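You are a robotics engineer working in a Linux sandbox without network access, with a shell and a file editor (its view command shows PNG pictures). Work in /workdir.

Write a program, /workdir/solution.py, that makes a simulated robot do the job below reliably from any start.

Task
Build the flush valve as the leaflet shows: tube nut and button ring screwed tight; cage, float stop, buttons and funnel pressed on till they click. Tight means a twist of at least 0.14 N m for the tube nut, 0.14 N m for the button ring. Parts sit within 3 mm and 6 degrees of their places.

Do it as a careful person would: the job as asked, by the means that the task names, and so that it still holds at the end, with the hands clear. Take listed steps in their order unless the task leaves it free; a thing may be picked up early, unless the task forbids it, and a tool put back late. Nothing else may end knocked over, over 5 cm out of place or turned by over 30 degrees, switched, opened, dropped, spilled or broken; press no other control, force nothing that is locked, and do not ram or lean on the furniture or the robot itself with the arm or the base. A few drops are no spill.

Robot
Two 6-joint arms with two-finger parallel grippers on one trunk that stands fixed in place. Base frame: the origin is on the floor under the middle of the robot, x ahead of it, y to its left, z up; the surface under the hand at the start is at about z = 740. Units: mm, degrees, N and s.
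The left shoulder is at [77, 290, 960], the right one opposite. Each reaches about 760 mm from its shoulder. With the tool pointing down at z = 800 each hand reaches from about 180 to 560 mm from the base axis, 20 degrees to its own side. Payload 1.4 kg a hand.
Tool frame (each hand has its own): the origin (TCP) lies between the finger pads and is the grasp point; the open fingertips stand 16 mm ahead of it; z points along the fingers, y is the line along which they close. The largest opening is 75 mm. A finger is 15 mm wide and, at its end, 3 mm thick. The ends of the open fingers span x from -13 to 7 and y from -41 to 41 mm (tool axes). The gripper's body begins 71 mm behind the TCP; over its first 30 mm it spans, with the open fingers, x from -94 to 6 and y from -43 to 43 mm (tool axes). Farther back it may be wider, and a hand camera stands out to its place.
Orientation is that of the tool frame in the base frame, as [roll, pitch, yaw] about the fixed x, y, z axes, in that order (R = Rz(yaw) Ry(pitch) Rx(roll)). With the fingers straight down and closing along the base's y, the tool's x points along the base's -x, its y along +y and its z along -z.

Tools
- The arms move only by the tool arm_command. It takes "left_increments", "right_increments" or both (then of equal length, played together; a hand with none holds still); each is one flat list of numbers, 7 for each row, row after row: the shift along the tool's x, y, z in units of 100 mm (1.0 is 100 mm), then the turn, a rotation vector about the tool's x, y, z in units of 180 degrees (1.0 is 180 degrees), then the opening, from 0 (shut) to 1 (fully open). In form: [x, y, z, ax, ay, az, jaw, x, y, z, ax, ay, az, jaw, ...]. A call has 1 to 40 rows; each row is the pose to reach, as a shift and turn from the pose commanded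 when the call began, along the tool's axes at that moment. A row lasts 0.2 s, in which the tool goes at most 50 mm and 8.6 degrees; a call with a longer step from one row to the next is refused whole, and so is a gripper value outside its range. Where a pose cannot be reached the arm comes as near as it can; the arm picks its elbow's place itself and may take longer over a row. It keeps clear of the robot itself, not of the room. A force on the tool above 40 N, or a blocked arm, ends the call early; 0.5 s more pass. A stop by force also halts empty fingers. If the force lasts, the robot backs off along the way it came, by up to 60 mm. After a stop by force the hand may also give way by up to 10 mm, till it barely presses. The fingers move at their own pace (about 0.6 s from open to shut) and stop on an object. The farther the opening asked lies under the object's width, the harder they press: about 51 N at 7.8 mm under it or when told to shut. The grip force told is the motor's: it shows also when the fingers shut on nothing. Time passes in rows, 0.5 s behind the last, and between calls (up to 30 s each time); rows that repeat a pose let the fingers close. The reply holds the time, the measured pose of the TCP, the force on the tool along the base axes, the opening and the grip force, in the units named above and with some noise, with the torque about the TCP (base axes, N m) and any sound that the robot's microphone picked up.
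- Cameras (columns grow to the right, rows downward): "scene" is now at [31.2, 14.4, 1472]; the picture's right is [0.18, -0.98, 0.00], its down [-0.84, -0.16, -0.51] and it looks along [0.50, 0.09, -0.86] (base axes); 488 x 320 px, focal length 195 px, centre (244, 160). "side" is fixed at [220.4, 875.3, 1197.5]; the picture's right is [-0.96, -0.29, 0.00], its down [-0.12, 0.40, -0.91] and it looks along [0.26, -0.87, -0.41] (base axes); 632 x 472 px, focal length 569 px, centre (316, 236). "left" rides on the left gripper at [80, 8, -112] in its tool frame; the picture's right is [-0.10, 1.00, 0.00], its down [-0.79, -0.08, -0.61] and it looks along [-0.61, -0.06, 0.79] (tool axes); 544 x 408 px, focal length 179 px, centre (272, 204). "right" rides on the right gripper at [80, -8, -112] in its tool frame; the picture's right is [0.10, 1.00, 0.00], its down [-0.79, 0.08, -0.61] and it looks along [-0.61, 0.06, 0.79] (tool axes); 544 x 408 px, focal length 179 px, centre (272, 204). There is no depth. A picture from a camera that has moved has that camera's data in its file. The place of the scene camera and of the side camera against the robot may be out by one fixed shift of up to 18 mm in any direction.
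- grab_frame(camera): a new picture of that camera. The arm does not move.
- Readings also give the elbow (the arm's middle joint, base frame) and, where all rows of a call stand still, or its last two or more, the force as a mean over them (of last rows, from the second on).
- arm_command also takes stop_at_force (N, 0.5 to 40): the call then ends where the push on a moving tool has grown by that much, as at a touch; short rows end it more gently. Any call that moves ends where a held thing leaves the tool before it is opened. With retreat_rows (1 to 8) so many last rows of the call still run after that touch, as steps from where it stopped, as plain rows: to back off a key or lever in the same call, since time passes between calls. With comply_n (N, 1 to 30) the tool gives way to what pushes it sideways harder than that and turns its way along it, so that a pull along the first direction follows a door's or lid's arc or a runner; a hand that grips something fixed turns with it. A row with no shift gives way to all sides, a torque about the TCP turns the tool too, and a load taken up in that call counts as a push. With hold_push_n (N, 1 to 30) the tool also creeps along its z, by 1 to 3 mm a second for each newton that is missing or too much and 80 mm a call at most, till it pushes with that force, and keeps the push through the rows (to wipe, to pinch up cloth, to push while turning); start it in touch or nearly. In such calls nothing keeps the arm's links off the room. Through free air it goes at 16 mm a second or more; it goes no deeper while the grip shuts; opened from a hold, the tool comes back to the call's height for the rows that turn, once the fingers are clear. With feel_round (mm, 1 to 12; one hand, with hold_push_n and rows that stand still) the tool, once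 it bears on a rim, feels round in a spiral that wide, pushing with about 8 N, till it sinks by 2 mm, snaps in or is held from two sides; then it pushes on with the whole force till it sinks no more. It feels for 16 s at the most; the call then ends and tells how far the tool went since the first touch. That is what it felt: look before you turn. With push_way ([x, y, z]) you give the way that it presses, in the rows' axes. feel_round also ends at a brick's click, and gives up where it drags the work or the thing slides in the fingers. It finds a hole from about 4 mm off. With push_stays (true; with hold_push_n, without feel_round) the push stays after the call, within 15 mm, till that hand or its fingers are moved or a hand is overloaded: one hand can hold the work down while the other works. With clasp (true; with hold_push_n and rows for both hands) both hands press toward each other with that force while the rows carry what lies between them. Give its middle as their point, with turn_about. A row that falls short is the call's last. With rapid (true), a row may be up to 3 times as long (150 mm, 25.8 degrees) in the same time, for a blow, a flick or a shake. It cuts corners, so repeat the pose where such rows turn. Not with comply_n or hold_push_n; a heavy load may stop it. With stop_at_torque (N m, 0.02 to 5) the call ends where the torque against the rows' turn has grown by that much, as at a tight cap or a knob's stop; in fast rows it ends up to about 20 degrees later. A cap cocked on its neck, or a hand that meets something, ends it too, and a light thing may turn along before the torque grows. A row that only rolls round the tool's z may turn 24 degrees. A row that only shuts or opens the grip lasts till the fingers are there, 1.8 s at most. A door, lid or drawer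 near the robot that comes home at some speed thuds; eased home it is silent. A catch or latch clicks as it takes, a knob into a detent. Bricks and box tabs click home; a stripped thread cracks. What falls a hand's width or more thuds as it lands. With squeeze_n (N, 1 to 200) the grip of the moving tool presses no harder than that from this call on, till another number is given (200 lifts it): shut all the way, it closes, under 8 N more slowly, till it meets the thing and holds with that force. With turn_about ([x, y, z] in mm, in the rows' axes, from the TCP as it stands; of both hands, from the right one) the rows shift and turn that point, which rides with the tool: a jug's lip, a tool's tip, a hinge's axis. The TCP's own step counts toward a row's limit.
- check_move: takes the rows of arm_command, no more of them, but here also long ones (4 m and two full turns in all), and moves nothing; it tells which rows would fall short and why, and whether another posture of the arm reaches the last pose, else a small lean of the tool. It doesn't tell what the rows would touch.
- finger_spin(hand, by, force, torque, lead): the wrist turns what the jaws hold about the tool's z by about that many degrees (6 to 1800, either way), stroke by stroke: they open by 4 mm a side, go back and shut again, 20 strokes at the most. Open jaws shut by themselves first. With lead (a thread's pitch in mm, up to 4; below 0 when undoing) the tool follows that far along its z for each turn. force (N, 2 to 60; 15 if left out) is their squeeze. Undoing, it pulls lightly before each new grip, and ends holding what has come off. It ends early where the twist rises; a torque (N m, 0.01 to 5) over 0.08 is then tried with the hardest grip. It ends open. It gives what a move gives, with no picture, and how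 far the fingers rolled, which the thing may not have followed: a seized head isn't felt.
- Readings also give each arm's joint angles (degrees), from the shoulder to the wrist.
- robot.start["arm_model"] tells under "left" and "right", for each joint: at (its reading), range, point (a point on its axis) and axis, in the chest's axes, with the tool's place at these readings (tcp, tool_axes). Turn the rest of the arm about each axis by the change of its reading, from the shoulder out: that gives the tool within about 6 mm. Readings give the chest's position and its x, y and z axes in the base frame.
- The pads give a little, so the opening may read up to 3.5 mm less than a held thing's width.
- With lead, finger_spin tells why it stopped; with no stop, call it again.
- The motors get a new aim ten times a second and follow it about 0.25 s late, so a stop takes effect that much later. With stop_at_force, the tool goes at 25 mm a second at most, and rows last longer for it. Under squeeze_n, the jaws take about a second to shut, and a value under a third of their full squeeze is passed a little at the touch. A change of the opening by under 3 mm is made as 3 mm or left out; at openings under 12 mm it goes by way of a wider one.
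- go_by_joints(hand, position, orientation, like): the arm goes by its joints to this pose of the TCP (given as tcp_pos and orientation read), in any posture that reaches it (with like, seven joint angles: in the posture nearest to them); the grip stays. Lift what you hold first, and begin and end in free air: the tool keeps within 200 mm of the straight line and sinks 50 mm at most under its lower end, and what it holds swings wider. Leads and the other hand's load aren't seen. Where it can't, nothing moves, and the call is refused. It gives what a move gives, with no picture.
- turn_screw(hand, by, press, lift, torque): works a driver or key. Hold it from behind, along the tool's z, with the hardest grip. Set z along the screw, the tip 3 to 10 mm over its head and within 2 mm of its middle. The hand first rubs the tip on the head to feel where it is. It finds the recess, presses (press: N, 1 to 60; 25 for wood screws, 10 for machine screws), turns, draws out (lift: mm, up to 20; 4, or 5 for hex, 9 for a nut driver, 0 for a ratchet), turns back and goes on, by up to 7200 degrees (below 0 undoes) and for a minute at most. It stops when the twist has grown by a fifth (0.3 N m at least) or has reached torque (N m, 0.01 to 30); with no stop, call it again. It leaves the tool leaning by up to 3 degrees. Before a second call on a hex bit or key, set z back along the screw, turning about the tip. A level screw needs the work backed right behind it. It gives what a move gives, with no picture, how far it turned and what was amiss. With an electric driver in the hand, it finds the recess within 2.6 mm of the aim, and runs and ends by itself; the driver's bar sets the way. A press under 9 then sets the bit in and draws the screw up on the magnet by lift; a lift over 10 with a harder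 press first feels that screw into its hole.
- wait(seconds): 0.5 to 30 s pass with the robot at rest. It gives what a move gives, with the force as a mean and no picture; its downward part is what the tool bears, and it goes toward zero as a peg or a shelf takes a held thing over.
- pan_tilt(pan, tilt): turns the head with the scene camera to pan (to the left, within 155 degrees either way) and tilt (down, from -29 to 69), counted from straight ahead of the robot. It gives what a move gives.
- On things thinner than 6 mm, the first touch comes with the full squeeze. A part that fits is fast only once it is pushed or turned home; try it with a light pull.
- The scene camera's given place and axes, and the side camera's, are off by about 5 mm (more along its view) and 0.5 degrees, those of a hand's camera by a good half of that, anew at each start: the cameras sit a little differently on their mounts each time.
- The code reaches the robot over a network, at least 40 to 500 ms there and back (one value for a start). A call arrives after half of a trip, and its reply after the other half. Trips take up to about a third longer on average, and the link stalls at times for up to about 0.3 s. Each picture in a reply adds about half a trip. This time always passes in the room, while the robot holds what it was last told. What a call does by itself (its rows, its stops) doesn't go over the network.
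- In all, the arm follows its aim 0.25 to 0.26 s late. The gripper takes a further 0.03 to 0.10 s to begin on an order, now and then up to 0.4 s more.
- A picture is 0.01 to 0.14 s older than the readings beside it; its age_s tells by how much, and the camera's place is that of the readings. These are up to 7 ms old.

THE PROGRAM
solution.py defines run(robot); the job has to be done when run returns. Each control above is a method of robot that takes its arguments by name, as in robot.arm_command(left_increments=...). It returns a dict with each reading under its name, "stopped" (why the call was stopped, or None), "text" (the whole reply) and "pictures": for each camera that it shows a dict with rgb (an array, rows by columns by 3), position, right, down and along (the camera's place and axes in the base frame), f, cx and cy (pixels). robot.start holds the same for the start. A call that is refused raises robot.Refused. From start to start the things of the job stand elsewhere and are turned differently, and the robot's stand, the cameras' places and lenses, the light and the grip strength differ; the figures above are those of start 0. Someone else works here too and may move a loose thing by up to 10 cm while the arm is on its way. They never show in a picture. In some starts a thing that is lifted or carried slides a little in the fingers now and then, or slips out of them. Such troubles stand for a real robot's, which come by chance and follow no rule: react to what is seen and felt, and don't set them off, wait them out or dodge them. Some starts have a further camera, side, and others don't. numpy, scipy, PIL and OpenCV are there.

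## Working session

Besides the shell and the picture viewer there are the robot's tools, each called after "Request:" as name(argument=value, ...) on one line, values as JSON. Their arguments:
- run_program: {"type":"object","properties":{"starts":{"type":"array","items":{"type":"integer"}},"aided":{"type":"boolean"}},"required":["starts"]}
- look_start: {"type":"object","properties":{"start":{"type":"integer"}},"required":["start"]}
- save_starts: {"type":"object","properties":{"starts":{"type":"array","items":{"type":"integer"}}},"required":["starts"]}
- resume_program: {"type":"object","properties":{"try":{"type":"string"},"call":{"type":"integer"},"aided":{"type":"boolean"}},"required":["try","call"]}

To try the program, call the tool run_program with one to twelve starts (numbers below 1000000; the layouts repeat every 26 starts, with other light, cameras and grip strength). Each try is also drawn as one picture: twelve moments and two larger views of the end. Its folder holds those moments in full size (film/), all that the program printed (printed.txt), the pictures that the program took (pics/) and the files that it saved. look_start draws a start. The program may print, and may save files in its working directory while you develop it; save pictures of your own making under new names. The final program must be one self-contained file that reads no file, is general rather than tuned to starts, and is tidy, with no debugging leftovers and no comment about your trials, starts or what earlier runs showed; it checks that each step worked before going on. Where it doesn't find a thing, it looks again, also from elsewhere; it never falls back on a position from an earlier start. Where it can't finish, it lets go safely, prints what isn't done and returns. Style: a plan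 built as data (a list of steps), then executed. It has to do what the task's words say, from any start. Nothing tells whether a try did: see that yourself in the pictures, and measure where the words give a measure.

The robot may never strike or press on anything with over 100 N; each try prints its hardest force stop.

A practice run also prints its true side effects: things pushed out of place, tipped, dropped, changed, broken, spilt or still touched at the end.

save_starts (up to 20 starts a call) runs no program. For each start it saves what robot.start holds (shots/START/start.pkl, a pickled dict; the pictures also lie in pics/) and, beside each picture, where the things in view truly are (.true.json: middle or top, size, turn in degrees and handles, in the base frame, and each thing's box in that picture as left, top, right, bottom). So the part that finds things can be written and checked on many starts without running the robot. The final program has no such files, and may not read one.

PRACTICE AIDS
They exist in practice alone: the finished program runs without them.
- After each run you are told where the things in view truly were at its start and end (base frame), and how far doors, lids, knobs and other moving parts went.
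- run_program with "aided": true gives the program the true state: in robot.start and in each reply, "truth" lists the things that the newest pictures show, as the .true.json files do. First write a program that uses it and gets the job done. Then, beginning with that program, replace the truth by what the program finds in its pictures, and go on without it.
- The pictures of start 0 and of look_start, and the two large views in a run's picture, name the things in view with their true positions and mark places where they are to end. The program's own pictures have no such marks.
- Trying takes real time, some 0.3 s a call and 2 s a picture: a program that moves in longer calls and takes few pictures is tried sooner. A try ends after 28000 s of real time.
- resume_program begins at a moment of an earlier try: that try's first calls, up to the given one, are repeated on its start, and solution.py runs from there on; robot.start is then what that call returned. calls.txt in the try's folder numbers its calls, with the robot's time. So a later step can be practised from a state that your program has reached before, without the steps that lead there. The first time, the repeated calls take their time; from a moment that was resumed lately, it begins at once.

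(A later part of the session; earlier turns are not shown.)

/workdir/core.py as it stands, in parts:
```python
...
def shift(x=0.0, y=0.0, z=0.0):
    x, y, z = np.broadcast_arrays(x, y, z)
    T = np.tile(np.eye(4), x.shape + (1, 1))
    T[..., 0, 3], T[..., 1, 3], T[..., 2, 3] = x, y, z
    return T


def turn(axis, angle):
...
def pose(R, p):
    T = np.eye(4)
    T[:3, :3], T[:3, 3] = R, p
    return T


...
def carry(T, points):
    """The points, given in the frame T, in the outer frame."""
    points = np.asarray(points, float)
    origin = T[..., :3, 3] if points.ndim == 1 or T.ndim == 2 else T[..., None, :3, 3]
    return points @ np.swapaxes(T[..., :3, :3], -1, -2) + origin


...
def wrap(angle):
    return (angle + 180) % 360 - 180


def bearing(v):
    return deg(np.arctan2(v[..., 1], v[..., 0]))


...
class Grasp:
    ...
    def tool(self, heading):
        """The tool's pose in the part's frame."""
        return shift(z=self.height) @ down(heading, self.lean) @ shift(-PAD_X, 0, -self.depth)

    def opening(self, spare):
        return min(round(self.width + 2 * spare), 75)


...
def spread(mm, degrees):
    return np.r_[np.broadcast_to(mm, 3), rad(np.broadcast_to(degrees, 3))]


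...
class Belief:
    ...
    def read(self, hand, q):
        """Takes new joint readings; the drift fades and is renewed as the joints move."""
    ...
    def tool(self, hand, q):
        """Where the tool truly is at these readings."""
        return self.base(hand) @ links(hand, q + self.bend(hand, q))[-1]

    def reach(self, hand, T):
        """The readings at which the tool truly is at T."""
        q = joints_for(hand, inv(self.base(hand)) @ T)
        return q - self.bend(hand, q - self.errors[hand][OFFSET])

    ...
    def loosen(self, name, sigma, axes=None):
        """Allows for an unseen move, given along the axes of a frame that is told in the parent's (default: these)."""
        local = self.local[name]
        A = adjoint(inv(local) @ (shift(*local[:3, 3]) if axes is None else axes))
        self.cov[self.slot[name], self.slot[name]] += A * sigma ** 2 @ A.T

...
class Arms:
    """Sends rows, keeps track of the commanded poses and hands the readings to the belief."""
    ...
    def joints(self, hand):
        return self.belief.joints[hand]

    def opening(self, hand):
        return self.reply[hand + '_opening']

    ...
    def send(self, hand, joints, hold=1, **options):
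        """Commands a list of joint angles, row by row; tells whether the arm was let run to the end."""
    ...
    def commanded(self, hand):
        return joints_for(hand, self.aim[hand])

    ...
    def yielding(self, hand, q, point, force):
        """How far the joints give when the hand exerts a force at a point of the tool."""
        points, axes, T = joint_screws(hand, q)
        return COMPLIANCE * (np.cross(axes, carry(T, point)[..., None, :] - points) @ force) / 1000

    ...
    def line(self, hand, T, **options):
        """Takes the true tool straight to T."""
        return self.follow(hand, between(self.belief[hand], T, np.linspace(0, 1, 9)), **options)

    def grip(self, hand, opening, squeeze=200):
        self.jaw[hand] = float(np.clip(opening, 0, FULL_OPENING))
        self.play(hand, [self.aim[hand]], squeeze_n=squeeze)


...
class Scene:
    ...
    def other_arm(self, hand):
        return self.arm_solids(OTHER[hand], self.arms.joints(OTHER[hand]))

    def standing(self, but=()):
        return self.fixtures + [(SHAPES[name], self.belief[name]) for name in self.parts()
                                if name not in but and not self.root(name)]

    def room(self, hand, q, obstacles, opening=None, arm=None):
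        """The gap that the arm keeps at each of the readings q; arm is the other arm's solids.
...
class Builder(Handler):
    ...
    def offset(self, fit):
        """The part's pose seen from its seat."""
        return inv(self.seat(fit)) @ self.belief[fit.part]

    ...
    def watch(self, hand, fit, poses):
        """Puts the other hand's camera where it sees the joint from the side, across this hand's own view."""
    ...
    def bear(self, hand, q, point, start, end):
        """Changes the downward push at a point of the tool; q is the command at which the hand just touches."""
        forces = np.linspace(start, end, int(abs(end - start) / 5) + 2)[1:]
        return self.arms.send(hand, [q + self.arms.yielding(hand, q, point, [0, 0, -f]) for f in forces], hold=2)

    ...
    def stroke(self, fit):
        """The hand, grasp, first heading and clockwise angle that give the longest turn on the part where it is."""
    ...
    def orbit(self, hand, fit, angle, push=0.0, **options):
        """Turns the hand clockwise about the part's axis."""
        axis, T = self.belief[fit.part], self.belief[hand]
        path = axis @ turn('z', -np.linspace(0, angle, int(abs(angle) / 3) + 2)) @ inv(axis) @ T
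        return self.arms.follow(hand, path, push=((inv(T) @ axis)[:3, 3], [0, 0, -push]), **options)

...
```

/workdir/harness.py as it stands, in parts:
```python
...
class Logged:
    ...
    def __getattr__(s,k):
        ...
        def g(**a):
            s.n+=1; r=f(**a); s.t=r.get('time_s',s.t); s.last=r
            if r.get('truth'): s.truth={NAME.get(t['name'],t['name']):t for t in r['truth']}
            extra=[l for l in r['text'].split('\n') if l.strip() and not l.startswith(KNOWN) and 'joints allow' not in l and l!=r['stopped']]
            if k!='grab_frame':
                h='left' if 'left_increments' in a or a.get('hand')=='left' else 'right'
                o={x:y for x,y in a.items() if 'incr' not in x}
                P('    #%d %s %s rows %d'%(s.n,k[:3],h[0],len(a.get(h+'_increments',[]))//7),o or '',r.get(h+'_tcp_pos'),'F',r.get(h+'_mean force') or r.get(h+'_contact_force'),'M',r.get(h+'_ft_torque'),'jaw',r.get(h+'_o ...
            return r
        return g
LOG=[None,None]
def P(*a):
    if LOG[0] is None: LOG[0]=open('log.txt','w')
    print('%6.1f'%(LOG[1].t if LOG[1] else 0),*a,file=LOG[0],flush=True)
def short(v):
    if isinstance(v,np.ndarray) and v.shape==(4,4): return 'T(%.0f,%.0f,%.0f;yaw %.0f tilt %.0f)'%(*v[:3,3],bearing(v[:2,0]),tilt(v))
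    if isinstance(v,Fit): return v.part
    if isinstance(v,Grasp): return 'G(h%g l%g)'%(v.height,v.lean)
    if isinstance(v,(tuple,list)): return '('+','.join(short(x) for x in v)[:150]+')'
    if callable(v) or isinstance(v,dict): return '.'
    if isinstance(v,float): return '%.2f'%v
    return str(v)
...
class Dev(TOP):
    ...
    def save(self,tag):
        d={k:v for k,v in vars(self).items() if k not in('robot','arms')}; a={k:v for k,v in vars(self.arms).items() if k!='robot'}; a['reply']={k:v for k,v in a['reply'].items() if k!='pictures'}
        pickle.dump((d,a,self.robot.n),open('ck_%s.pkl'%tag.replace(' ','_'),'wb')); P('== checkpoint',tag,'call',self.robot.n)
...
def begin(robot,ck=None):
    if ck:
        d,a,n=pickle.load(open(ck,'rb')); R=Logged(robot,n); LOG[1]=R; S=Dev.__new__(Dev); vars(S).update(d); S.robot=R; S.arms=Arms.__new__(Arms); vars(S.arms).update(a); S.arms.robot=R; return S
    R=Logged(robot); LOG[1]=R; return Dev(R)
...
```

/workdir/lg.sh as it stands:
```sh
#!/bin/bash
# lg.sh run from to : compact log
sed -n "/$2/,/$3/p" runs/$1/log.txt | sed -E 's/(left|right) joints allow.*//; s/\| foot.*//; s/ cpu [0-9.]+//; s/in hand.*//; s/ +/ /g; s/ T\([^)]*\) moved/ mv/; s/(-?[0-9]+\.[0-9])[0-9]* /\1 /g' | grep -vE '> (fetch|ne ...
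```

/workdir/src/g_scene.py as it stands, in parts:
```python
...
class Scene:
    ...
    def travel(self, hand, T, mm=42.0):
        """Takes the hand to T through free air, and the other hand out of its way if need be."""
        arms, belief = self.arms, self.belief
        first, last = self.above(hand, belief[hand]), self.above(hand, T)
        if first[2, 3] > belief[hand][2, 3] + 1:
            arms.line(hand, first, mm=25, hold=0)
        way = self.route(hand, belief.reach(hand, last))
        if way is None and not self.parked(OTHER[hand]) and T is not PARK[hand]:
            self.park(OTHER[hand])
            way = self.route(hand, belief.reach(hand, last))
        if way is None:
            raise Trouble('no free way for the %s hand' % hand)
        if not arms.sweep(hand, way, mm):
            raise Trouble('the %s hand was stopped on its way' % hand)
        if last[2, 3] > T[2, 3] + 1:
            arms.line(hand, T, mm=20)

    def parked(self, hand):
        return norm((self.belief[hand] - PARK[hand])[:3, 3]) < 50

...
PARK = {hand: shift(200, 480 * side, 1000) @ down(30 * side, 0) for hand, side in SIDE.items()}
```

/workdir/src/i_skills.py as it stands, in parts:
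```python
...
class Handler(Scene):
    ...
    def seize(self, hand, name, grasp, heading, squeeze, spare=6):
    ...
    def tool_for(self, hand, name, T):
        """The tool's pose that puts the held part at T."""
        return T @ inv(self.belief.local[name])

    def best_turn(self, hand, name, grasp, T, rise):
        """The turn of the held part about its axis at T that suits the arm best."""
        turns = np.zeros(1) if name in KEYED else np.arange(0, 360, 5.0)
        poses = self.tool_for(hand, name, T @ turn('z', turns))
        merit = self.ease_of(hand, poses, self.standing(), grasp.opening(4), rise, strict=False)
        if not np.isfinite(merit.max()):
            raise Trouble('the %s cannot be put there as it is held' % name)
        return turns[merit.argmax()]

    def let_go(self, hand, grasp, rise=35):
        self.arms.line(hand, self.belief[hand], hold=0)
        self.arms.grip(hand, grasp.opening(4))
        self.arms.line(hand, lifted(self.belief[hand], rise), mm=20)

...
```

```bash
cd /workdir && ./lg.sh 014_start24 'checkpoint nut' 'checkpoint nut tight' 200 | grep -vE 'look [lr] ' | cut -c1-190 | head -150
```

```text
 253.0 == checkpoint nut call 160
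 253.0 > stroke nut
 253.0 < stroke (right,G(h9.5 l-25),-180.00,120)
 253.0 > seize right nut G(h9.5 l-25) -180.0 20
 258.4 #161 arm r rows 6 [321.7, -115.6, 916.1] F [0.9, 0.2, -1.6] M [0.06, -0.05, -0.05] jaw 53.9 0.0 
 264.4 #162 arm r rows 24 [320.0, -105.7, 862.0] F [0.4, 0.0, 0.2] M [0.06, 0.06, -0.02] jaw 53.9 0.1 
 266.6 #163 arm r rows 5 [320.0, -105.7, 816.6] F [0.5, 0.1, 0.2] M [0.03, 0.06, 0.04] jaw 53.9 0.0 
 269.4 #165 arm r rows 4 [319.4, -106.7, 788.0] F [-0.1, 0.0, 0.1] M [-0.01, 0.06, -0.01] jaw 53.9 0.1 
 271.7 #167 arm r rows 2 [320.4, -105.5, 787.0] F [-0.1, -0.5, -1.2] M [0.01, 0.0, -0.06] jaw 53.9 0.0 
 274.0 #169 arm r rows 2 [320.9, -105.3, 788.1] F [0.3, 1.2, -1.1] M [0.02, 0.02, 0.01] jaw 53.9 0.2 
 277.3 #171 arm r rows 1 {'squeeze_n': 20} [322.0, -104.5, 790.2] F [0.99, 0.36, -0.04] M [0.03, 0.05, -0.03] jaw 40.9 18.3 
 277.3 > watch right nut (T(326,-107,788;yaw -146 tilt 155),T(327,-110,788;yaw -176 tilt 155),T(326,-113,788;yaw 154 tilt 155),T(324,-115,788;yaw 124 tilt 155),T(321,-116,788;y)
 277.3 > park right
 281.8 #172 arm r rows 4 [323.8, -103.5, 845.0] F [-0.6, 0.0, -3.2] M [0.02, -0.04, -0.01] jaw 40.9 18.5 
 286.7 #173 arm r rows 19 [198.2, -482.6, 999.4] F [1.8, -1.3, -0.7] M [-0.01, 0.09, -0.01] jaw 40.9 18.1 
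 294.9 #174 arm l rows 33 [217.6, -45.0, 813.1] F [-2.4, 5.0, 1.0] M [-0.09, -0.03, 0.01] jaw 18.3 0.1 
 294.9 < travel None
 294.9 < watch True
 300.2 #175 arm r rows 22 [8.5, -385.4, 1003.7] F [0.31, -1.03, 0.22] M [-0.01, 0.05, 0.02] jaw 40.9 18.2 
 303.1 #176 arm r rows 40 [-68.9, -329.9, 1013.3] F [-0.6, -3.0, -0.5] M [-0.2, 0.07, -0.15] jaw 40.9 17.8 right hand out of reach, approached as far as the arm can: row 10 (row 10: joint 1 
 303.1 TRUE [('foot', [-16.0, -343.0, 1013.0], 160.0), ('nut', [-68.0, -331.0, 997.0], 114.0)]
 306.1 #180 arm r rows 40 [-71.2, -328.2, 1014.5] F [-0.7, -1.5, -1.2] M [-0.15, 0.04, -0.07] jaw 40.9 17.8 right hand out of reach, approached as far as the arm can: row 1 (row 1: joint 1 a
 307.3 #181 arm r rows 40 [-74.6, -328.2, 1016.6] F [-1.1, -0.4, -2.7] M [-0.01, 0.04, 0.02] jaw 40.9 17.3 right hand out of reach, approached as far as the arm can: row 1 (row 1: joint 1 at
 307.3 TRUE [('foot', [-20.0, -338.0, 1012.0], 163.0), ('nut', [-75.0, -329.0, 1000.0], 114.0)]
 307.3 STROKE 0 120 -0.00018878374140740561
 310.2 #185 arm r rows 1 [-74.6, -328.1, 1016.7] F [0.0, -0.3, -1.9] M [0.02, 0.03, -0.01] jaw 40.9 18.3 
 311.5 #186 arm r rows 1 {'squeeze_n': 200} [-74.8, -328.1, 1016.9] F [0.5, -1.6, -0.73] M [-0.04, -0.04, -0.01] jaw 49.9 0.2 heard: thud
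 320.5 #187 arm r rows 40 [311.7, -555.4, 1009.2] F [-6.6, 4.3, -4.4] M [-0.09, -0.09, -0.04] jaw 49.9 0.1 
 329.4 #188 arm r rows 40 [562.0, -340.8, 917.6] F [-11.3, -1.2, -1.7] M [-0.02, -0.07, 0.01] jaw 49.9 0.0 
 330.4 #189 arm r rows 1 [562.1, -341.0, 917.9] F [-3.14, -0.23, -0.46] M [0.0, -0.01, 0.01] jaw 49.9 0.0 
 337.1 #190 arm r rows 33 [337.8, -125.0, 796.9] F [0.4, -3.0, 1.9] M [0.12, 0.04, 0.07] jaw 49.9 0.1 right hand out of reach, approached as far as the arm can: row 29 (row 29: the arm would
 341.0 #191 arm r rows 1 {'squeeze_n': 20} [336.8, -126.1, 796.5] F [1.34, -1.09, 0.77] M [0.01, -0.02, 0.0] jaw 0.0 14.0 
 343.5 #192 arm r rows 8 [319.4, -134.0, 787.2] F [-3.43, -2.06, 0.77] M [0.03, -0.07, 0.05] jaw 0.0 14.2 
 346.0 #193 arm r rows 8 [300.6, -138.8, 777.0] F [0.37, 0.64, -0.9] M [-0.01, -0.02, 0.01] jaw 0.0 14.4 
 346.0 TRUE [('foot', [-43.0, -378.0, 906.0], 155.0), ('nut', [-93.0, -354.0, 894.0], 101.0)]
 350.5 #197 arm r rows 8 [276.5, -138.9, 772.5] F [1.27, -0.83, -1.12] M [0.21, -0.12, 0.25] jaw 0.0 14.6 
 350.5 TRUE [('foot', [-43.0, -378.0, 906.0], 155.0), ('nut', [-93.0, -354.0, 894.0], 101.0)]
 355.2 #201 arm r rows 8 [235.9, -141.8, 773.0] F [-3.63, -6.89, 1.8] M [1.04, -0.55, 0.57] jaw 0.0 14.4 
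 355.2 TRUE [('foot', [-43.0, -378.0, 906.0], 155.0), ('nut', [-93.0, -354.0, 894.0], 101.0)]
 355.2 STROKE 1 240 -0.07247262417268985
 358.7 #205 arm r rows 2 [229.8, -147.9, 776.0] F [-0.7, -2.1, -0.8] M [0.5, -0.22, 0.13] jaw 0.0 14.3 
 360.2 #206 arm r rows 1 {'squeeze_n': 200} [228.9, -148.0, 776.1] F [-0.83, -2.12, -0.06] M [0.45, -0.2, 0.07] jaw 50.6 0.1 
 364.6 #207 arm r rows 20 [370.9, -183.4, 773.6] F [-0.8, -0.5, -0.2] M [0.02, 0.0, -0.01] jaw 50.6 0.0 right hand out of reach, approached as far as the arm can: row 17 (row 17: the arm wou
 365.6 #208 arm r rows 11 [371.0, -183.5, 773.6] F [1.6, 0.3, -0.8] M [-0.01, 0.01, -0.01] jaw 50.6 0.0 right hand out of reach, approached as far as the arm can: row 1 (row 1: the arm would
 369.5 #209 arm r rows 1 {'squeeze_n': 20} [371.5, -183.0, 774.5] F [0.04, -0.78, -0.63] M [0.03, 0.0, 0.01] jaw 0.0 0.1 the right forearm leant on something, up to 5 N
 372.0 #210 arm r rows 8 [327.9, -201.9, 770.4] F [-3.18, -1.54, 0.91] M [-0.02, -0.05, 0.06] jaw 0.0 0.0 
 374.5 #211 arm r rows 8 [278.8, -199.1, 765.4] F [2.58, 2.09, -1.93] M [-0.02, -0.02, 0.06] jaw 0.0 0.0 
 374.5 TRUE [('foot', [-43.0, -378.0, 906.0], 155.0), ('nut', [-93.0, -354.0, 894.0], 101.0)]
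 379.0 #215 arm r rows 8 [239.1, -173.6, 762.5] F [-0.21, 0.1, -0.28] M [0.04, -0.01, 0.05] jaw 0.0 0.1 
 381.5 #216 arm r rows 8 [197.2, -149.9, 764.6] F [-0.81, -5.97, -0.54] M [0.71, -0.33, 0.22] jaw 0.0 0.1 
 381.5 TRUE [('foot', [-43.0, -378.0, 906.0], 155.0), ('nut', [-93.0, -354.0, 894.0], 101.0)]
 381.5 STROKE 2 360 -0.014511984647413101
 384.8 #220 arm r rows 1 [197.5, -154.4, 767.8] F [-0.7, -1.9, -1.7] M [0.31, -0.17, -0.05] jaw 0.0 0.1 
 386.3 #221 arm r rows 1 {'squeeze_n': 200} [195.0, -155.0, 770.4] F [-0.33, -2.44, 0.0] M [0.22, -0.24, 0.01] jaw 49.9 0.0 
 392.2 #222 arm r rows 25 [418.9, -189.4, 772.8] F [3.0, 2.2, -0.8] M [-0.03, 0.02, -0.06] jaw 50.2 0.1 
 393.2 #223 arm r rows 14 [418.8, -189.3, 772.9] F [4.6, 4.0, -3.1] M [-0.07, 0.01, -0.04] jaw 50.2 0.1 right hand out of reach, approached as far as the arm can: row 1 (row 1: the arm would
 397.3 #224 arm r rows 1 {'squeeze_n': 20} [420.1, -186.8, 777.0] F [0.09, -0.03, -0.42] M [-0.05, -0.06, -0.02] jaw 0.0 3.0 
 400.1 #225 arm r rows 9 [365.9, -230.2, 773.2] F [-0.47, -0.53, 0.3] M [0.01, 0.01, 0.0] jaw 0.0 3.1 
 402.8 #226 arm r rows 9 [296.1, -243.3, 769.8] F [0.73, 0.42, -0.32] M [0.03, -0.08, 0.08] jaw 0.0 3.1 
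 402.8 TRUE [('foot', [-43.0, -378.0, 906.0], 155.0), ('nut', [-93.0, -354.0, 894.0], 101.0)]
 408.1 #231 arm r rows 9 [231.2, -220.4, 768.1] F [0.96, 0.54, -1.29] M [0.01, -0.04, 0.07] jaw 0.0 2.3 
 411.0 #232 arm r rows 10 [182.7, -169.2, 767.6] F [0.77, -1.97, -0.22] M [0.09, 0.01, 0.05] jaw 0.0 2.8 
 411.0 TRUE [('foot', [-43.0, -378.0, 906.0], 155.0), ('nut', [-93.0, -354.0, 894.0], 101.0)]
 411.0 STROKE 3 480 0.0018801367696141824
 414.2 #236 arm r rows 1 [182.6, -169.2, 767.6] F [0.5, -1.1, -0.7] M [0.12, -0.04, 0.05] jaw 0.0 2.5 
 415.7 #237 arm r rows 1 {'squeeze_n': 200} [182.3, -169.1, 767.6] F [0.92, -0.36, -0.39] M [0.05, -0.01, 0.08] jaw 49.9 0.0 
 422.2 #238 arm r rows 28 [416.4, -211.4, 771.4] F [-2.5, -1.2, 3.0] M [0.01, 0.22, 0.04] jaw 49.9 0.0 
 423.3 #239 arm r rows 15 [422.3, -202.8, 772.0] F [-0.1, 0.1, -0.5] M [-0.16, 0.03, 0.0] jaw 49.9 0.1 right hand out of reach, approached as far as the arm can: row 1 (row 1: the arm would 
 427.2 #240 arm r rows 1 {'squeeze_n': 20} [426.9, -195.7, 771.6] F [-0.21, -0.37, -0.38] M [0.0, 0.02, 0.06] jaw 0.0 10.1 
 430.1 #241 arm r rows 10 [372.8, -234.7, 765.5] F [-2.94, -2.21, 1.78] M [0.0, -0.04, 0.0] jaw 0.0 10.2 
 432.8 #242 arm r rows 9 [309.7, -242.0, 758.5] F [-0.32, -0.15, 1.22] M [0.03, 0.0, 0.02] jaw 0.0 10.6 
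 432.8 TRUE [('foot', [-43.0, -378.0, 906.0], 155.0), ('nut', [-93.0, -354.0, 894.0], 101.0)]
 437.5 #246 arm r rows 9 [274.8, -219.5, 754.4] F [6.32, 0.05, 4.33] M [-0.06, -0.13, 0.08] jaw 0.0 10.2 
 440.2 #247 arm r rows 9 [251.0, -191.2, 755.3] F [6.6, -3.09, 6.33] M [-0.12, -0.07, 0.09] jaw 0.0 10.2 
 440.2 TRUE [('foot', [-43.0, -378.0, 906.0], 155.0), ('nut', [-93.0, -354.0, 894.0], 101.0)]
 440.2 STROKE 4 600 -0.006307515156862564
 443.9 #252 arm r rows 1 [244.4, -183.8, 755.8] F [-1.0, -1.6, -0.6] M [-0.1, 0.0, 0.05] jaw 0.0 10.2 
 445.4 #253 arm r rows 1 {'squeeze_n': 200} [227.1, -187.8, 770.3] F [1.25, -0.04, 3.31] M [0.01, -0.04, -0.03] jaw 49.9 0.0 
 450.0 #254 arm r rows 23 [399.2, -187.0, 770.9] F [-0.3, 2.4, 4.7] M [0.08, 0.3, -0.13] jaw 50.4 0.1 right hand out of reach, approached as far as the arm can: row 19 (row 19: the arm would
 451.2 #255 arm r rows 12 [399.6, -186.9, 771.1] F [-1.1, 1.1, 2.6] M [-0.06, 0.21, 0.0] jaw 50.4 0.0 right hand out of reach, approached as far as the arm can: row 1 (row 1: the arm would m
 455.2 #256 arm r rows 1 {'squeeze_n': 20} [413.5, -175.8, 771.2] F [0.81, 0.05, -0.75] M [0.03, 0.01, 0.0] jaw 0.0 3.7 the right forearm leant on something, up to 4 N
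 457.9 #257 arm r rows 9 [380.3, -204.9, 763.9] F [-3.62, -2.72, 1.2] M [0.0, -0.04, 0.01] jaw 0.0 3.7 
 460.4 #258 arm r rows 8 [372.8, -205.8, 755.9] F [4.36, 2.84, 3.7] M [-0.02, -0.19, 0.05] jaw 0.0 4.1 
 460.4 TRUE [('foot', [-43.0, -378.0, 906.0], 155.0), ('nut', [-93.0, -354.0, 894.0], 101.0)]
 465.2 #262 arm r rows 9 [369.3, -208.1, 756.6] F [6.97, 3.19, 5.03] M [-0.07, 0.02, 0.03] jaw 0.0 4.0 
 467.9 #263 arm r rows 9 [357.9, -210.6, 756.8] F [6.9, 2.61, 3.55] M [-0.09, -0.03, 0.04] jaw 0.0 3.5 
 467.9 TRUE [('foot', [-43.0, -378.0, 906.0], 155.0), ('nut', [-93.0, -354.0, 894.0], 101.0)]
 467.9 STROKE 5 720 -0.011435052291119518
 471.2 #267 arm r rows 2 [361.0, -209.5, 756.9] F [-5.7, -2.4, 3.3] M [-0.06, -0.09, -0.02] jaw 0.0 3.4 
 472.7 #268 arm r rows 1 {'squeeze_n': 200} [339.8, -209.5, 761.3] F [-1.16, 0.84, 4.92] M [-0.05, -0.01, 0.02] jaw 49.9 0.0 
 477.0 #269 arm r rows 20 [425.6, -54.7, 771.9] F [3.2, 0.6, -0.6] M [0.0, 0.02, -0.04] jaw 50.4 0.2 right hand out of reach, approached as far as the arm can: row 17 (row 17: the arm would 
 478.1 #270 arm r rows 13 [425.5, -54.7, 771.9] F [4.3, 0.0, -1.4] M [-0.03, 0.02, -0.01] jaw 50.4 0.0 right hand out of reach, approached as far as the arm can: row 1 (row 1: the arm would 
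 482.0 #271 arm r rows 1 {'squeeze_n': 20} [424.1, -51.7, 773.5] F [2.15, -0.52, -0.57] M [0.0, -0.01, 0.0] jaw 0.0 1.3 
 484.7 #272 arm r rows 9 [433.3, -107.6, 766.0] F [-1.26, -0.73, -0.15] M [-0.01, -0.01, -0.01] jaw 0.0 1.1 
 487.4 #273 arm r rows 9 [414.2, -166.1, 759.9] F [-1.51, -0.93, -0.72] M [0.05, 0.01, 0.0] jaw 0.0 2.1 
 487.4 TRUE [('foot', [-43.0, -378.0, 906.0], 155.0), ('nut', [-93.0, -354.0, 894.0], 101.0)]
 492.1 #277 arm r rows 8 [375.8, -204.5, 757.6] F [2.3, 2.18, -0.39] M [0.01, -0.01, 0.0] jaw 0.0 1.8 
 494.6 #278 arm r rows 8 [308.1, -220.8, 757.6] F [1.69, 1.14, -1.31] M [0.0, -0.05, -0.02] jaw 0.0 1.9 
 494.6 TRUE [('foot', [-43.0, -378.0, 906.0], 155.0), ('nut', [-93.0, -354.0, 894.0], 101.0)]
 494.6 STROKE 6 840 -0.00026972623504661897
 497.6 #282 arm r rows 1 [302.7, -218.3, 757.7] F [-3.4, -2.9, 0.2] M [0.06, -0.08, -0.01] jaw 0.0 1.7 
 499.2 #283 arm r rows 1 {'squeeze_n': 200} [285.0, -219.6, 765.0] F [-1.51, 0.91, 2.05] M [-0.03, 0.01, 0.05] jaw 49.9 0.0 
 503.4 #284 arm r rows 22 [405.1, -153.7, 768.3] F [-1.8, -2.6, 2.8] M [-0.15, 0.18, 0.07] jaw 49.7 0.1 right hand out of reach, approached as far as the arm can: row 17 (row 17: the arm wou
 504.5 #285 arm r rows 11 [405.3, -153.5, 768.1] F [-1.1, -2.1, 4.4] M [-0.16, 0.14, 0.06] jaw 49.7 0.1 right hand out of reach, approached as far as the arm can: row 1 (row 1: the arm would
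 508.4 #286 arm r rows 1 {'squeeze_n': 20} [424.7, -125.9, 769.8] F [-0.8, -1.13, 0.5] M [0.01, 0.01, 0.01] jaw 1.1 0.1 
 511.1 #287 arm r rows 9 [419.5, -152.9, 759.7] F [-1.32, -0.56, -0.46] M [0.03, 0.0, 0.0] jaw 1.1 0.0 
 513.8 #288 arm r rows 9 [421.4, -160.2, 757.6] F [0.85, 2.65, 2.8] M [0.04, -0.04, 0.03] jaw 0.0 46.0 
 513.8 TRUE [('foot', [-43.0, -378.0, 906.0], 155.0), ('nut', [-93.0, -354.0, 894.0], 101.0)]
 518.7 #292 arm r rows 10 [421.1, -165.5, 757.8] F [1.93, 3.35, 4.31] M [-0.08, 0.02, 0.05] jaw 0.0 46.3 
 519.9 #293 arm r rows 10 [422.9, -163.4, 757.9] F [-0.3, 0.9, 6.1] M [-0.01, 0.01, 0.03] jaw 0.0 45.9 right hand out of reach, approached as far as the arm can: row 2 (row 2: joint 6 at its
 519.9 TRUE [('foot', [-43.0, -378.0, 906.0], 155.0), ('nut', [-93.0, -354.0, 894.0], 101.0)]
 519.9 STROKE 7 960 0.00045259439781375477
 523.1 #297 arm r rows 1 [422.7, -163.4, 757.8] F [-2.8, -0.1, 5.8] M [-0.11, 0.03, 0.05] jaw 0.0 45.8 
 524.5 #298 arm r rows 1 {'squeeze_n': 200} [443.5, -159.5, 764.3] F [-0.65, -0.89, 5.54] M [-0.11, 0.14, -0.01] jaw 49.5 0.1 
 528.6 #299 arm r rows 26 [420.1, 0.2, 767.9] F [2.7, -0.7, -0.1] M [-0.06, -0.12, -0.02] jaw 49.5 0.0 right hand out of reach, approached as far as the arm can: row 16 (row 16: the arm woul
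 529.8 #300 arm r rows 15 [420.1, 0.2, 768.1] F [2.8, 0.6, 0.0] M [-0.1, -0.05, -0.03] jaw 49.5 0.1 right hand out of reach, approached as far as the arm can: row 1 (row 1: the arm would mee
 533.7 #301 arm r rows 1 {'squeeze_n': 20} [419.1, 0.8, 767.8] F [1.78, -0.53, -1.16] M [0.04, -0.14, -0.07] jaw 0.0 18.5 
 536.5 #302 arm r rows 10 [447.9, -50.8, 759.8] F [-0.78, 1.37, -0.56] M [0.07, -0.03, 0.03] jaw 0.0 18.7 
 539.4 #303 arm r rows 10 [458.4, -104.9, 758.8] F [1.79, 3.85, 0.37] M [0.08, -0.02, 0.03] jaw 0.0 18.6 
 539.4 TRUE [('foot', [-43.0, -378.0, 906.0], 155.0), ('nut', [-93.0, -354.0, 894.0], 101.0)]
 545.1 #308 arm r rows 10 [442.6, -155.8, 757.8] F [0.42, 2.26, 1.74] M [0.12, -0.1, 0.0] jaw 0.0 18.1 
 547.7 #309 arm r rows 9 [408.2, -188.5, 757.6] F [2.26, 3.28, 2.27] M [0.12, -0.14, -0.02] jaw 0.0 18.5 
 547.7 TRUE [('foot', [-43.0, -378.0, 906.0], 155.0), ('nut', [-93.0, -354.0, 894.0], 101.0)]
 547.7 STROKE 8 1080 -0.011416086668702974
 551.7 #314 arm r rows 1 [408.8, -184.9, 758.0] F [-1.3, -3.3, 3.0] M [0.08, 0.0, -0.02] jaw 0.0 19.0 
 553.1 #315 arm r rows 1 {'squeeze_n': 200} [426.6, -184.5, 765.0] F [0.59, -2.13, 2.98] M [-0.02, -0.13, 0.01] jaw 49.5 0.0 
 557.2 #316 arm r rows 25 [409.1, -15.4, 767.2] F [0.4, -2.0, 1.8] M [-0.11, 0.09, 0.0] jaw 49.5 0.0 right hand out of reach, approached as far as the arm can: row 16 (row 16: the arm would 
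 558.3 #317 arm r rows 14 [409.1, -15.4, 767.3] F [0.9, -1.4, 2.8] M [-0.05, 0.03, -0.01] jaw 49.5 0.4 right hand out of reach, approached as far as the arm can: row 1 (row 1: the arm would 
 562.1 #318 arm r rows 1 {'squeeze_n': 20} [406.7, -14.8, 765.1] F [0.9, -1.07, 0.45] M [-0.04, 0.03, 0.01] jaw 0.0 16.5 
 564.9 #319 arm r rows 9 [429.1, -52.6, 758.9] F [-0.32, 4.24, 2.91] M [0.04, 0.02, 0.02] jaw 0.0 16.0 
 567.5 #320 arm r rows 9 [438.5, -89.4, 758.0] F [1.23, 5.48, 2.58] M [0.12, 0.02, 0.07] jaw 0.0 16.6 
 567.5 TRUE [('foot', [-43.0, -378.0, 906.0], 155.0), ('nut', [-93.0, -354.0, 894.0], 101.0)]
 572.3 #324 arm r rows 9 [434.8, -132.4, 757.1] F [2.54, 5.55, 2.01] M [0.1, -0.03, 0.02] jaw 0.0 16.5 
 575.1 #325 arm r rows 9 [414.0, -162.4, 757.2] F [2.21, 4.0, 2.99] M [0.13, -0.14, 0.0] jaw 0.0 16.7 
 575.1 TRUE [('foot', [-43.0, -378.0, 906.0], 155.0), ('nut', [-93.0, -354.0, 894.0], 101.0)]
 575.1 STROKE 9 1200 5.930043732860213e-05
 578.6 #329 arm r rows 2 [414.1, -159.1, 757.8] F [-3.3, -3.1, 4.4] M [0.08, -0.13, -0.04] jaw 0.0 16.6 
 580.9 #330 arm r rows 1 {'squeeze_n': 200} [434.0, -158.6, 768.1] F [1.28, -0.39, 1.42] M [0.01, -0.06, 0.03] jaw 49.7 0.0 
 584.1 #331 arm r rows 24 [425.0, -75.3, 765.6] F [-0.1, -10.1, 10.0] M [-0.6, 0.18, 0.08] jaw 50.2 2.4 right hand out of reach, approached as far as the arm can: row 12 (row 12: the arm wou
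 585.2 #332 arm r rows 12 [420.4, -56.7, 767.2] F [-2.2, -6.6, 7.9] M [-0.37, 0.15, 0.05] jaw 50.2 1.4 right hand out of reach, approached as far as the arm can: row 1 (row 1: the arm would 
 586.5 #333 arm r rows 1 {'squeeze_n': 20} [415.7, -33.8, 768.4] F [-0.38, -4.28, 5.96] M [-0.01, 0.02, -0.05] jaw 44.0 0.2 stopped in row 1 (right hand): the force on the tool passed its li
 589.6 #334 arm r rows 9 [435.9, -97.6, 760.0] F [0.28, 0.84, -0.58] M [0.11, -0.08, 0.11] jaw 0.0 14.9 
 592.4 #335 arm r rows 9 [430.8, -153.3, 758.4] F [2.03, 3.72, -0.01] M [0.05, -0.04, 0.03] jaw 0.0 14.9 
 592.4 TRUE [('foot', [-43.0, -378.0, 906.0], 155.0), ('nut', [-93.0, -354.0, 894.0], 101.0)]
 597.2 #339 arm r rows 9 [400.9, -186.3, 757.5] F [4.3, 3.67, 1.17] M [0.14, -0.12, 0.04] jaw 0.0 15.0 
 599.7 #340 arm r rows 8 [364.3, -200.5, 757.3] F [4.23, 1.28, 2.97] M [0.08, -0.06, 0.08] jaw 0.0 16.2 
 599.7 TRUE [('foot', [-43.0, -378.0, 906.0], 155.0), ('nut', [-93.0, -354.0, 894.0], 101.0)]
 599.7 STROKE 10 1320 0.021273726434884566
 603.8 #345 arm r rows 2 [367.0, -200.9, 757.5] F [-4.0, -2.3, 6.2] M [-0.02, 0.09, -0.08] jaw 0.0 15.2 
 606.1 #346 arm r rows 1 {'squeeze_n': 200} [383.5, -199.1, 764.2] F [2.04, 0.91, 0.71] M [-0.09, 0.0, -0.04] jaw 49.5 0.1 
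```

View /workdir/runs/014_start24/film.png

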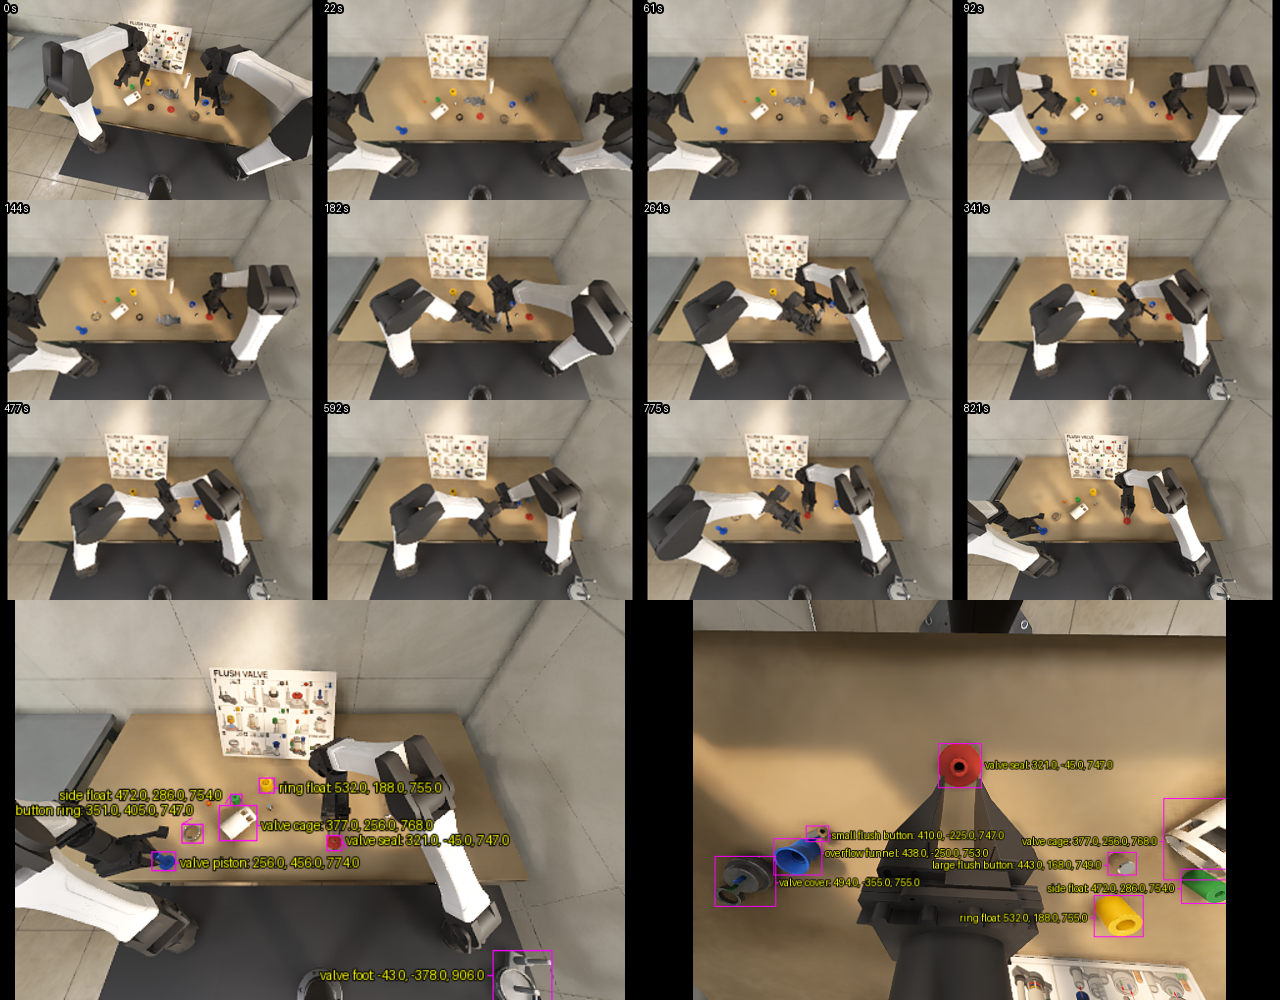

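```bash
cd /workdir && cat > t11.py <<'E'
from harness import *
import harness
class R: start=None
def load(path):
    d,a,n=pickle.load(open(path,'rb')); S=Dev.__new__(Dev); vars(S).update(d); S.robot=None; S.arms=Arms.__new__(Arms); vars(S.arms).update(a); harness.LOG[0]=open('/dev/null','w'); return S
E
for s in 25 11 7; do echo == $s; grep -E '^ *[0-9.]+ (>|<)' runs/014_start$s/log.txt | tail -7 | cut -c1-150; done
python3 - <<'E'
from t11 import *
for s,hand,name in ((25,'left','button ring'),(11,'left','ring float'),(7,'right','nut')):
    S=load('runs/014_start%d/ck_fail.pkl'%s); B=S.belief
    print(s,B.parent[name],short(B[hand]),S.arms.joints(hand),B.errors[hand][:6],S.room(hand,S.arms.joints(hand)[None],S.standing(),arm=S.other_arm(hand)))
    print(B.local[name], [short(T) for _,T in S.fixtures])
E
```

```text
== 25
  93.2 < next_move (left,G(h9 l0),0.00,None) cpu 0.2
  93.2 > pick left button ring G(h9 l0) 0.00
  93.2 > seize left button ring G(h9 l0) 0.00 35
  93.2 > travel left T(305,-114,785;yaw -143 tilt 180)
 101.8 > close_on left button ring G(h9 l0) . 35
 107.8 < fetch (left,G(h9 l0)) cpu 1.9
 107.8 > put_down left button ring G(h9 l0) T(455,210,740;yaw 0 tilt 0)
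== 11
  27.7 > pick left ring float G(h19 l10) 0.00
  27.7 > seize left ring float G(h19 l10) 0.00 35
  27.7 > travel left T(362,147,800;yaw 68 tilt 170)
  33.9 > close_on left ring float G(h19 l10) . 35
  39.5 < fetch (left,G(h19 l10)) cpu 1.7
  39.5 > put_down left ring float G(h19 l10) T(305,-150,740;yaw 0 tilt 0)
  39.5 > travel left T(307,-150,790;yaw -170 tilt 171)
== 7
 128.2 > next_move nut .
 128.2 < next_move (right,G(h9.5 l0),-180.00,T(380,105,740;yaw 0 tilt 0)) cpu 1.5
 128.2 > pick right nut G(h9.5 l0) -180.00
 128.2 > seize right nut G(h9.5 l0) -180.00 35
 128.2 > travel right T(306,-164,785;yaw -95 tilt 180)
 139.2 > close_on right nut G(h9.5 l0) . 35
 143.8 > put_down right nut G(h9.5 l0) T(380,105,740;yaw 0 tilt 0)
25 left T(304,-114,784;yaw -143 tilt 179) [54.69 55.03 67.71 55.65 87.9  91.62] [0.07 0.54 1.1  0.26 0.59 0.25] [27.29]
[[-1.   -0.    0.01  1.62]
 [-0.    1.    0.    0.01]
 [-0.01  0.   -1.   16.57]
 [ 0.    0.    0.    1.  ]] ['T(612,52,740;yaw -0 tilt 0)', 'T(729,70,740;yaw 4 tilt 0)']
11 left T(360,147,793;yaw 68 tilt 170) [ 29.96  25.75 116.41  34.84  79.29 -82.5 ] [-0.07  0.51  0.09  1.39  0.62  0.01] [27.88]
[[-0.99  0.   -0.16  6.23]
 [ 0.    1.   -0.01  0.16]
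 [ 0.16 -0.01 -0.99 24.38]
 [ 0.    0.    0.    1.  ]] ['T(576,52,740;yaw 0 tilt 0)', 'T(639,165,740;yaw -7 tilt 0)']
7 right T(305,-163,785;yaw -95 tilt 180) [ 36.92  21.27 127.01  28.63  88.05 -48.96] [ 0.    0.03 -0.16  3.42  1.18  1.06] [28.65]
[[ 1.   -0.    0.01  2.66]
 [-0.   -1.    0.   -0.08]
 [ 0.01 -0.   -1.   16.35]
 [ 0.    0.    0.    1.  ]] ['T(552,20,740;yaw 0 tilt 0)', 'T(606,142,740;yaw -4 tilt 0)']
```

```bash
cd /workdir && python3 - <<'E'
p='src/g_scene.py'; s=open(p).read()
s=s.replace("if way is None and not self.parked(OTHER[hand]) and T is not PARK[hand]:","if way is None and self.arms.jaw[OTHER[hand]] and not self.parked(OTHER[hand]) and T is not PARK[hand]:")
open(p,'w').write(s)
p='src/i_skills.py'; s=open(p).read()
s=s.replace("poses = self.tool_for(hand, name, T @ turn('z', turns))","poses = self.tool_for(hand, name, shift(z=2.5) @ T @ turn('z', turns))")
open(p,'w').write(s)
p='harness.py'; s=open(p).read()
s=s.replace("""r.get(h+'_tcp_pos'),'F',r.get(h+'_mean force') or r.get(h+'_contact_force'),'M',r.get(h+'_ft_torque'),'jaw',r.get(h+'_opening'),r.get(h+'_gripper_force'),""","""ns(r.get(h+'_tcp_pos'),1),'F',ns(r.get(h+'_mean force') or r.get(h+'_contact_force'),0),'M',ns(r.get(h+'_ft_torque'),2),'jaw',r.get(h+'_opening'),ns([r.get(h+'_gripper_force')],0),""")
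s=s.replace("LOG=[None,None]","LOG=[None,None]\ndef ns(v,d): return ' '.join('%.*f'%(d,x) for x in v)")
s=s.replace("' | '.join(extra)[:400]","' | '.join(extra)[:250]")
open(p,'w').write(s)
E
cat > solution.py <<'E'
import sys; sys.path.insert(0,'/workdir')
from harness import *
def screw(S,fit):
    A,B=S.arms,S.belief; hand,grasp,first,span=S.stroke(fit)
    home=grasp.tool(first)
    w=S.watch(hand,fit,[B[fit.part]@turn('z',-a)@home for a in np.linspace(0,span,5)]+[shift(z=60)@B[fit.part]@home])
    S.seize(hand,fit.part,grasp,first,20,4)
    def look():
        B.loosen('foot',spread([1.5,1.5,.02],[.1,.1,2])); B.loosen(fit.part,spread([.1,.1,.7],.3)); y=bearing(B['foot'][:2,0])
        for c in [OTHER[hand]]*w+[hand]: S.look(c,('foot',spread([8,8,.1],[.2,.2,25])))
        t=S.robot.truth; P('TRUE',[(n,t[n]['centre'],t[n]['yaw']) for n in ('foot',fit.part) if n in t],'z %.1f'%S.offset(fit)[2,3])
        return wrap(bearing(B['foot'][:2,0])-y)
    total=0
    for k in range(10):
        done=0; turned=0
        while done<span-1 and abs(turned)<6:
            step=min(30,span-done); assert S.orbit(hand,fit,step,push=4,hold=2); done+=step; total+=step
            if done%60==0 or done>=span-1 or abs(A.load(hand)[5])>.12: turned=look()
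        P('STROKE',k,total,turned)
        A.line(hand,B[hand],hold=0); A.grip(hand,grasp.opening(4))
        if abs(turned)>6: look()
        assert S.orbit(hand,fit,-done)
        T=pose(B[hand][:3,:3],carry(B[fit.part],[0,0,grasp.height])-B[hand][:3,:3]@[PAD_X,0,grasp.depth]); A.line(hand,T)
        if abs(turned)>6: S.save('snug'); break
        A.grip(hand,0,20)
        assert A.opening(hand)>grasp.width-4
    A.grip(hand,0,200)
    q=A.commanded(hand); pt=(inv(B[hand])@B[fit.part])[:3,3]; axis,T=B[fit.part],B[hand]
    for F in (12,):
        S.bear(hand,q,pt,0,F)
        for a in range(3,19,3):
            qa=q+B.reach(hand,axis@turn('z',-a)@inv(axis)@T)-B.reach(hand,T)
            A.send(hand,[qa+A.yielding(hand,qa,pt,[0,0,-F])],hold=2); P('TIGHT',F,a,'hand turned %.1f'%wrap(bearing(B[hand][:2,1])-bearing(T[:2,1])),A.load(hand))
        S.bear(hand,A.joints(hand),pt,F,0); look(); q=A.commanded(hand); axis,T=B[fit.part],B[hand]
    S.let_go(hand,grasp); look()
def run(robot):
    S=begin(robot,'/workdir/runs/014_start24/ck_nut.pkl'); B=S.belief
    try:
        screw(S,PLAN[1]); S.save('tight')
    except Exception: S.save('fail'); P(traceback.format_exc()); print(traceback.format_exc()[-200:])
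E
sed -n 158,161p runs/014_start24/calls.txt | cut -c1-150
```

```text
158 253.9 s grab_frame
159 254.8 s grab_frame
160 255.4 s grab_frame
161 258.4 s arm_command
```

Request:
resume_program(try="014_start24", call=160, aided=true)

```text
start 24: the program ran to its end; ended at 350 s after 61 calls; force stops 0; side effects: none; picture: runs/015_start24/film.png
truly, at the start (base frame, mm): valve foot middle [460.0, 34.0, 790.0], turned 83.0 degrees; valve seal middle [354.0, -2.0, 747.0], turned 45.0 degrees; valve piston middle [257.0, 457.0, 774.0], turned -146.0 degrees; ring float middle [532.0, 188.0, 755.0], turned -92.0 degrees; overflow tube middle [544.0, -76.0, 807.0], turned -115.0 degrees; side float middle [472.0, 286.0, 754.0], turned 115.0 degrees; valve cover middle [494.0, -355.0, 755.0], turned -48.0 degrees; tube nut middle [345.0, 128.0, 747.0], turned -126.0 degrees; valve cage middle [377.0, 256.0, 768.0], turned -134.0 degrees; float stop middle [459.0, 378.0, 748.0], turned 166.0 degrees; button ring middle [333.0, -154.0, 747.0], turned 53.0 degrees; large flush button middle [443.0, 168.0, 749.0], turned -139.0 degrees; small flush button middle [362.0, -235.0, 747.0], turned 129.0 degrees; overflow funnel middle [431.0, -215.0, 753.0], turned -64.0 degrees; leaflet middle [760.0, 157.0, 873.0], turned -94.0 degrees
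truly, at the end (base frame, mm): valve foot middle [324.0, -63.0, 790.0], turned -104.0 degrees; valve seal middle [350.0, -316.0, 747.0], turned 1.0 degrees; valve piston middle [257.0, 457.0, 774.0], turned -146.0 degrees; ring float middle [532.0, 188.0, 755.0], turned -92.0 degrees; overflow tube middle [311.0, -117.0, 823.0], turned -143.0 degrees; side float middle [472.0, 286.0, 754.0], turned 115.0 degrees; valve cover middle [494.0, -355.0, 755.0], turned -48.0 degrees; tube nut middle [311.0, -117.0, 777.0], turned 34.0 degrees; valve cage middle [377.0, 256.0, 768.0], turned -134.0 degrees; float stop middle [459.0, 378.0, 748.0], turned 166.0 degrees; button ring middle [351.0, 405.0, 747.0], turned -9.0 degrees; large flush button middle [443.0, 168.0, 749.0], turned -139.0 degrees; small flush button middle [362.0, -235.0, 747.0], turned 129.0 degrees; overflow funnel middle [431.0, -215.0, 753.0], turned -64.0 degrees
```

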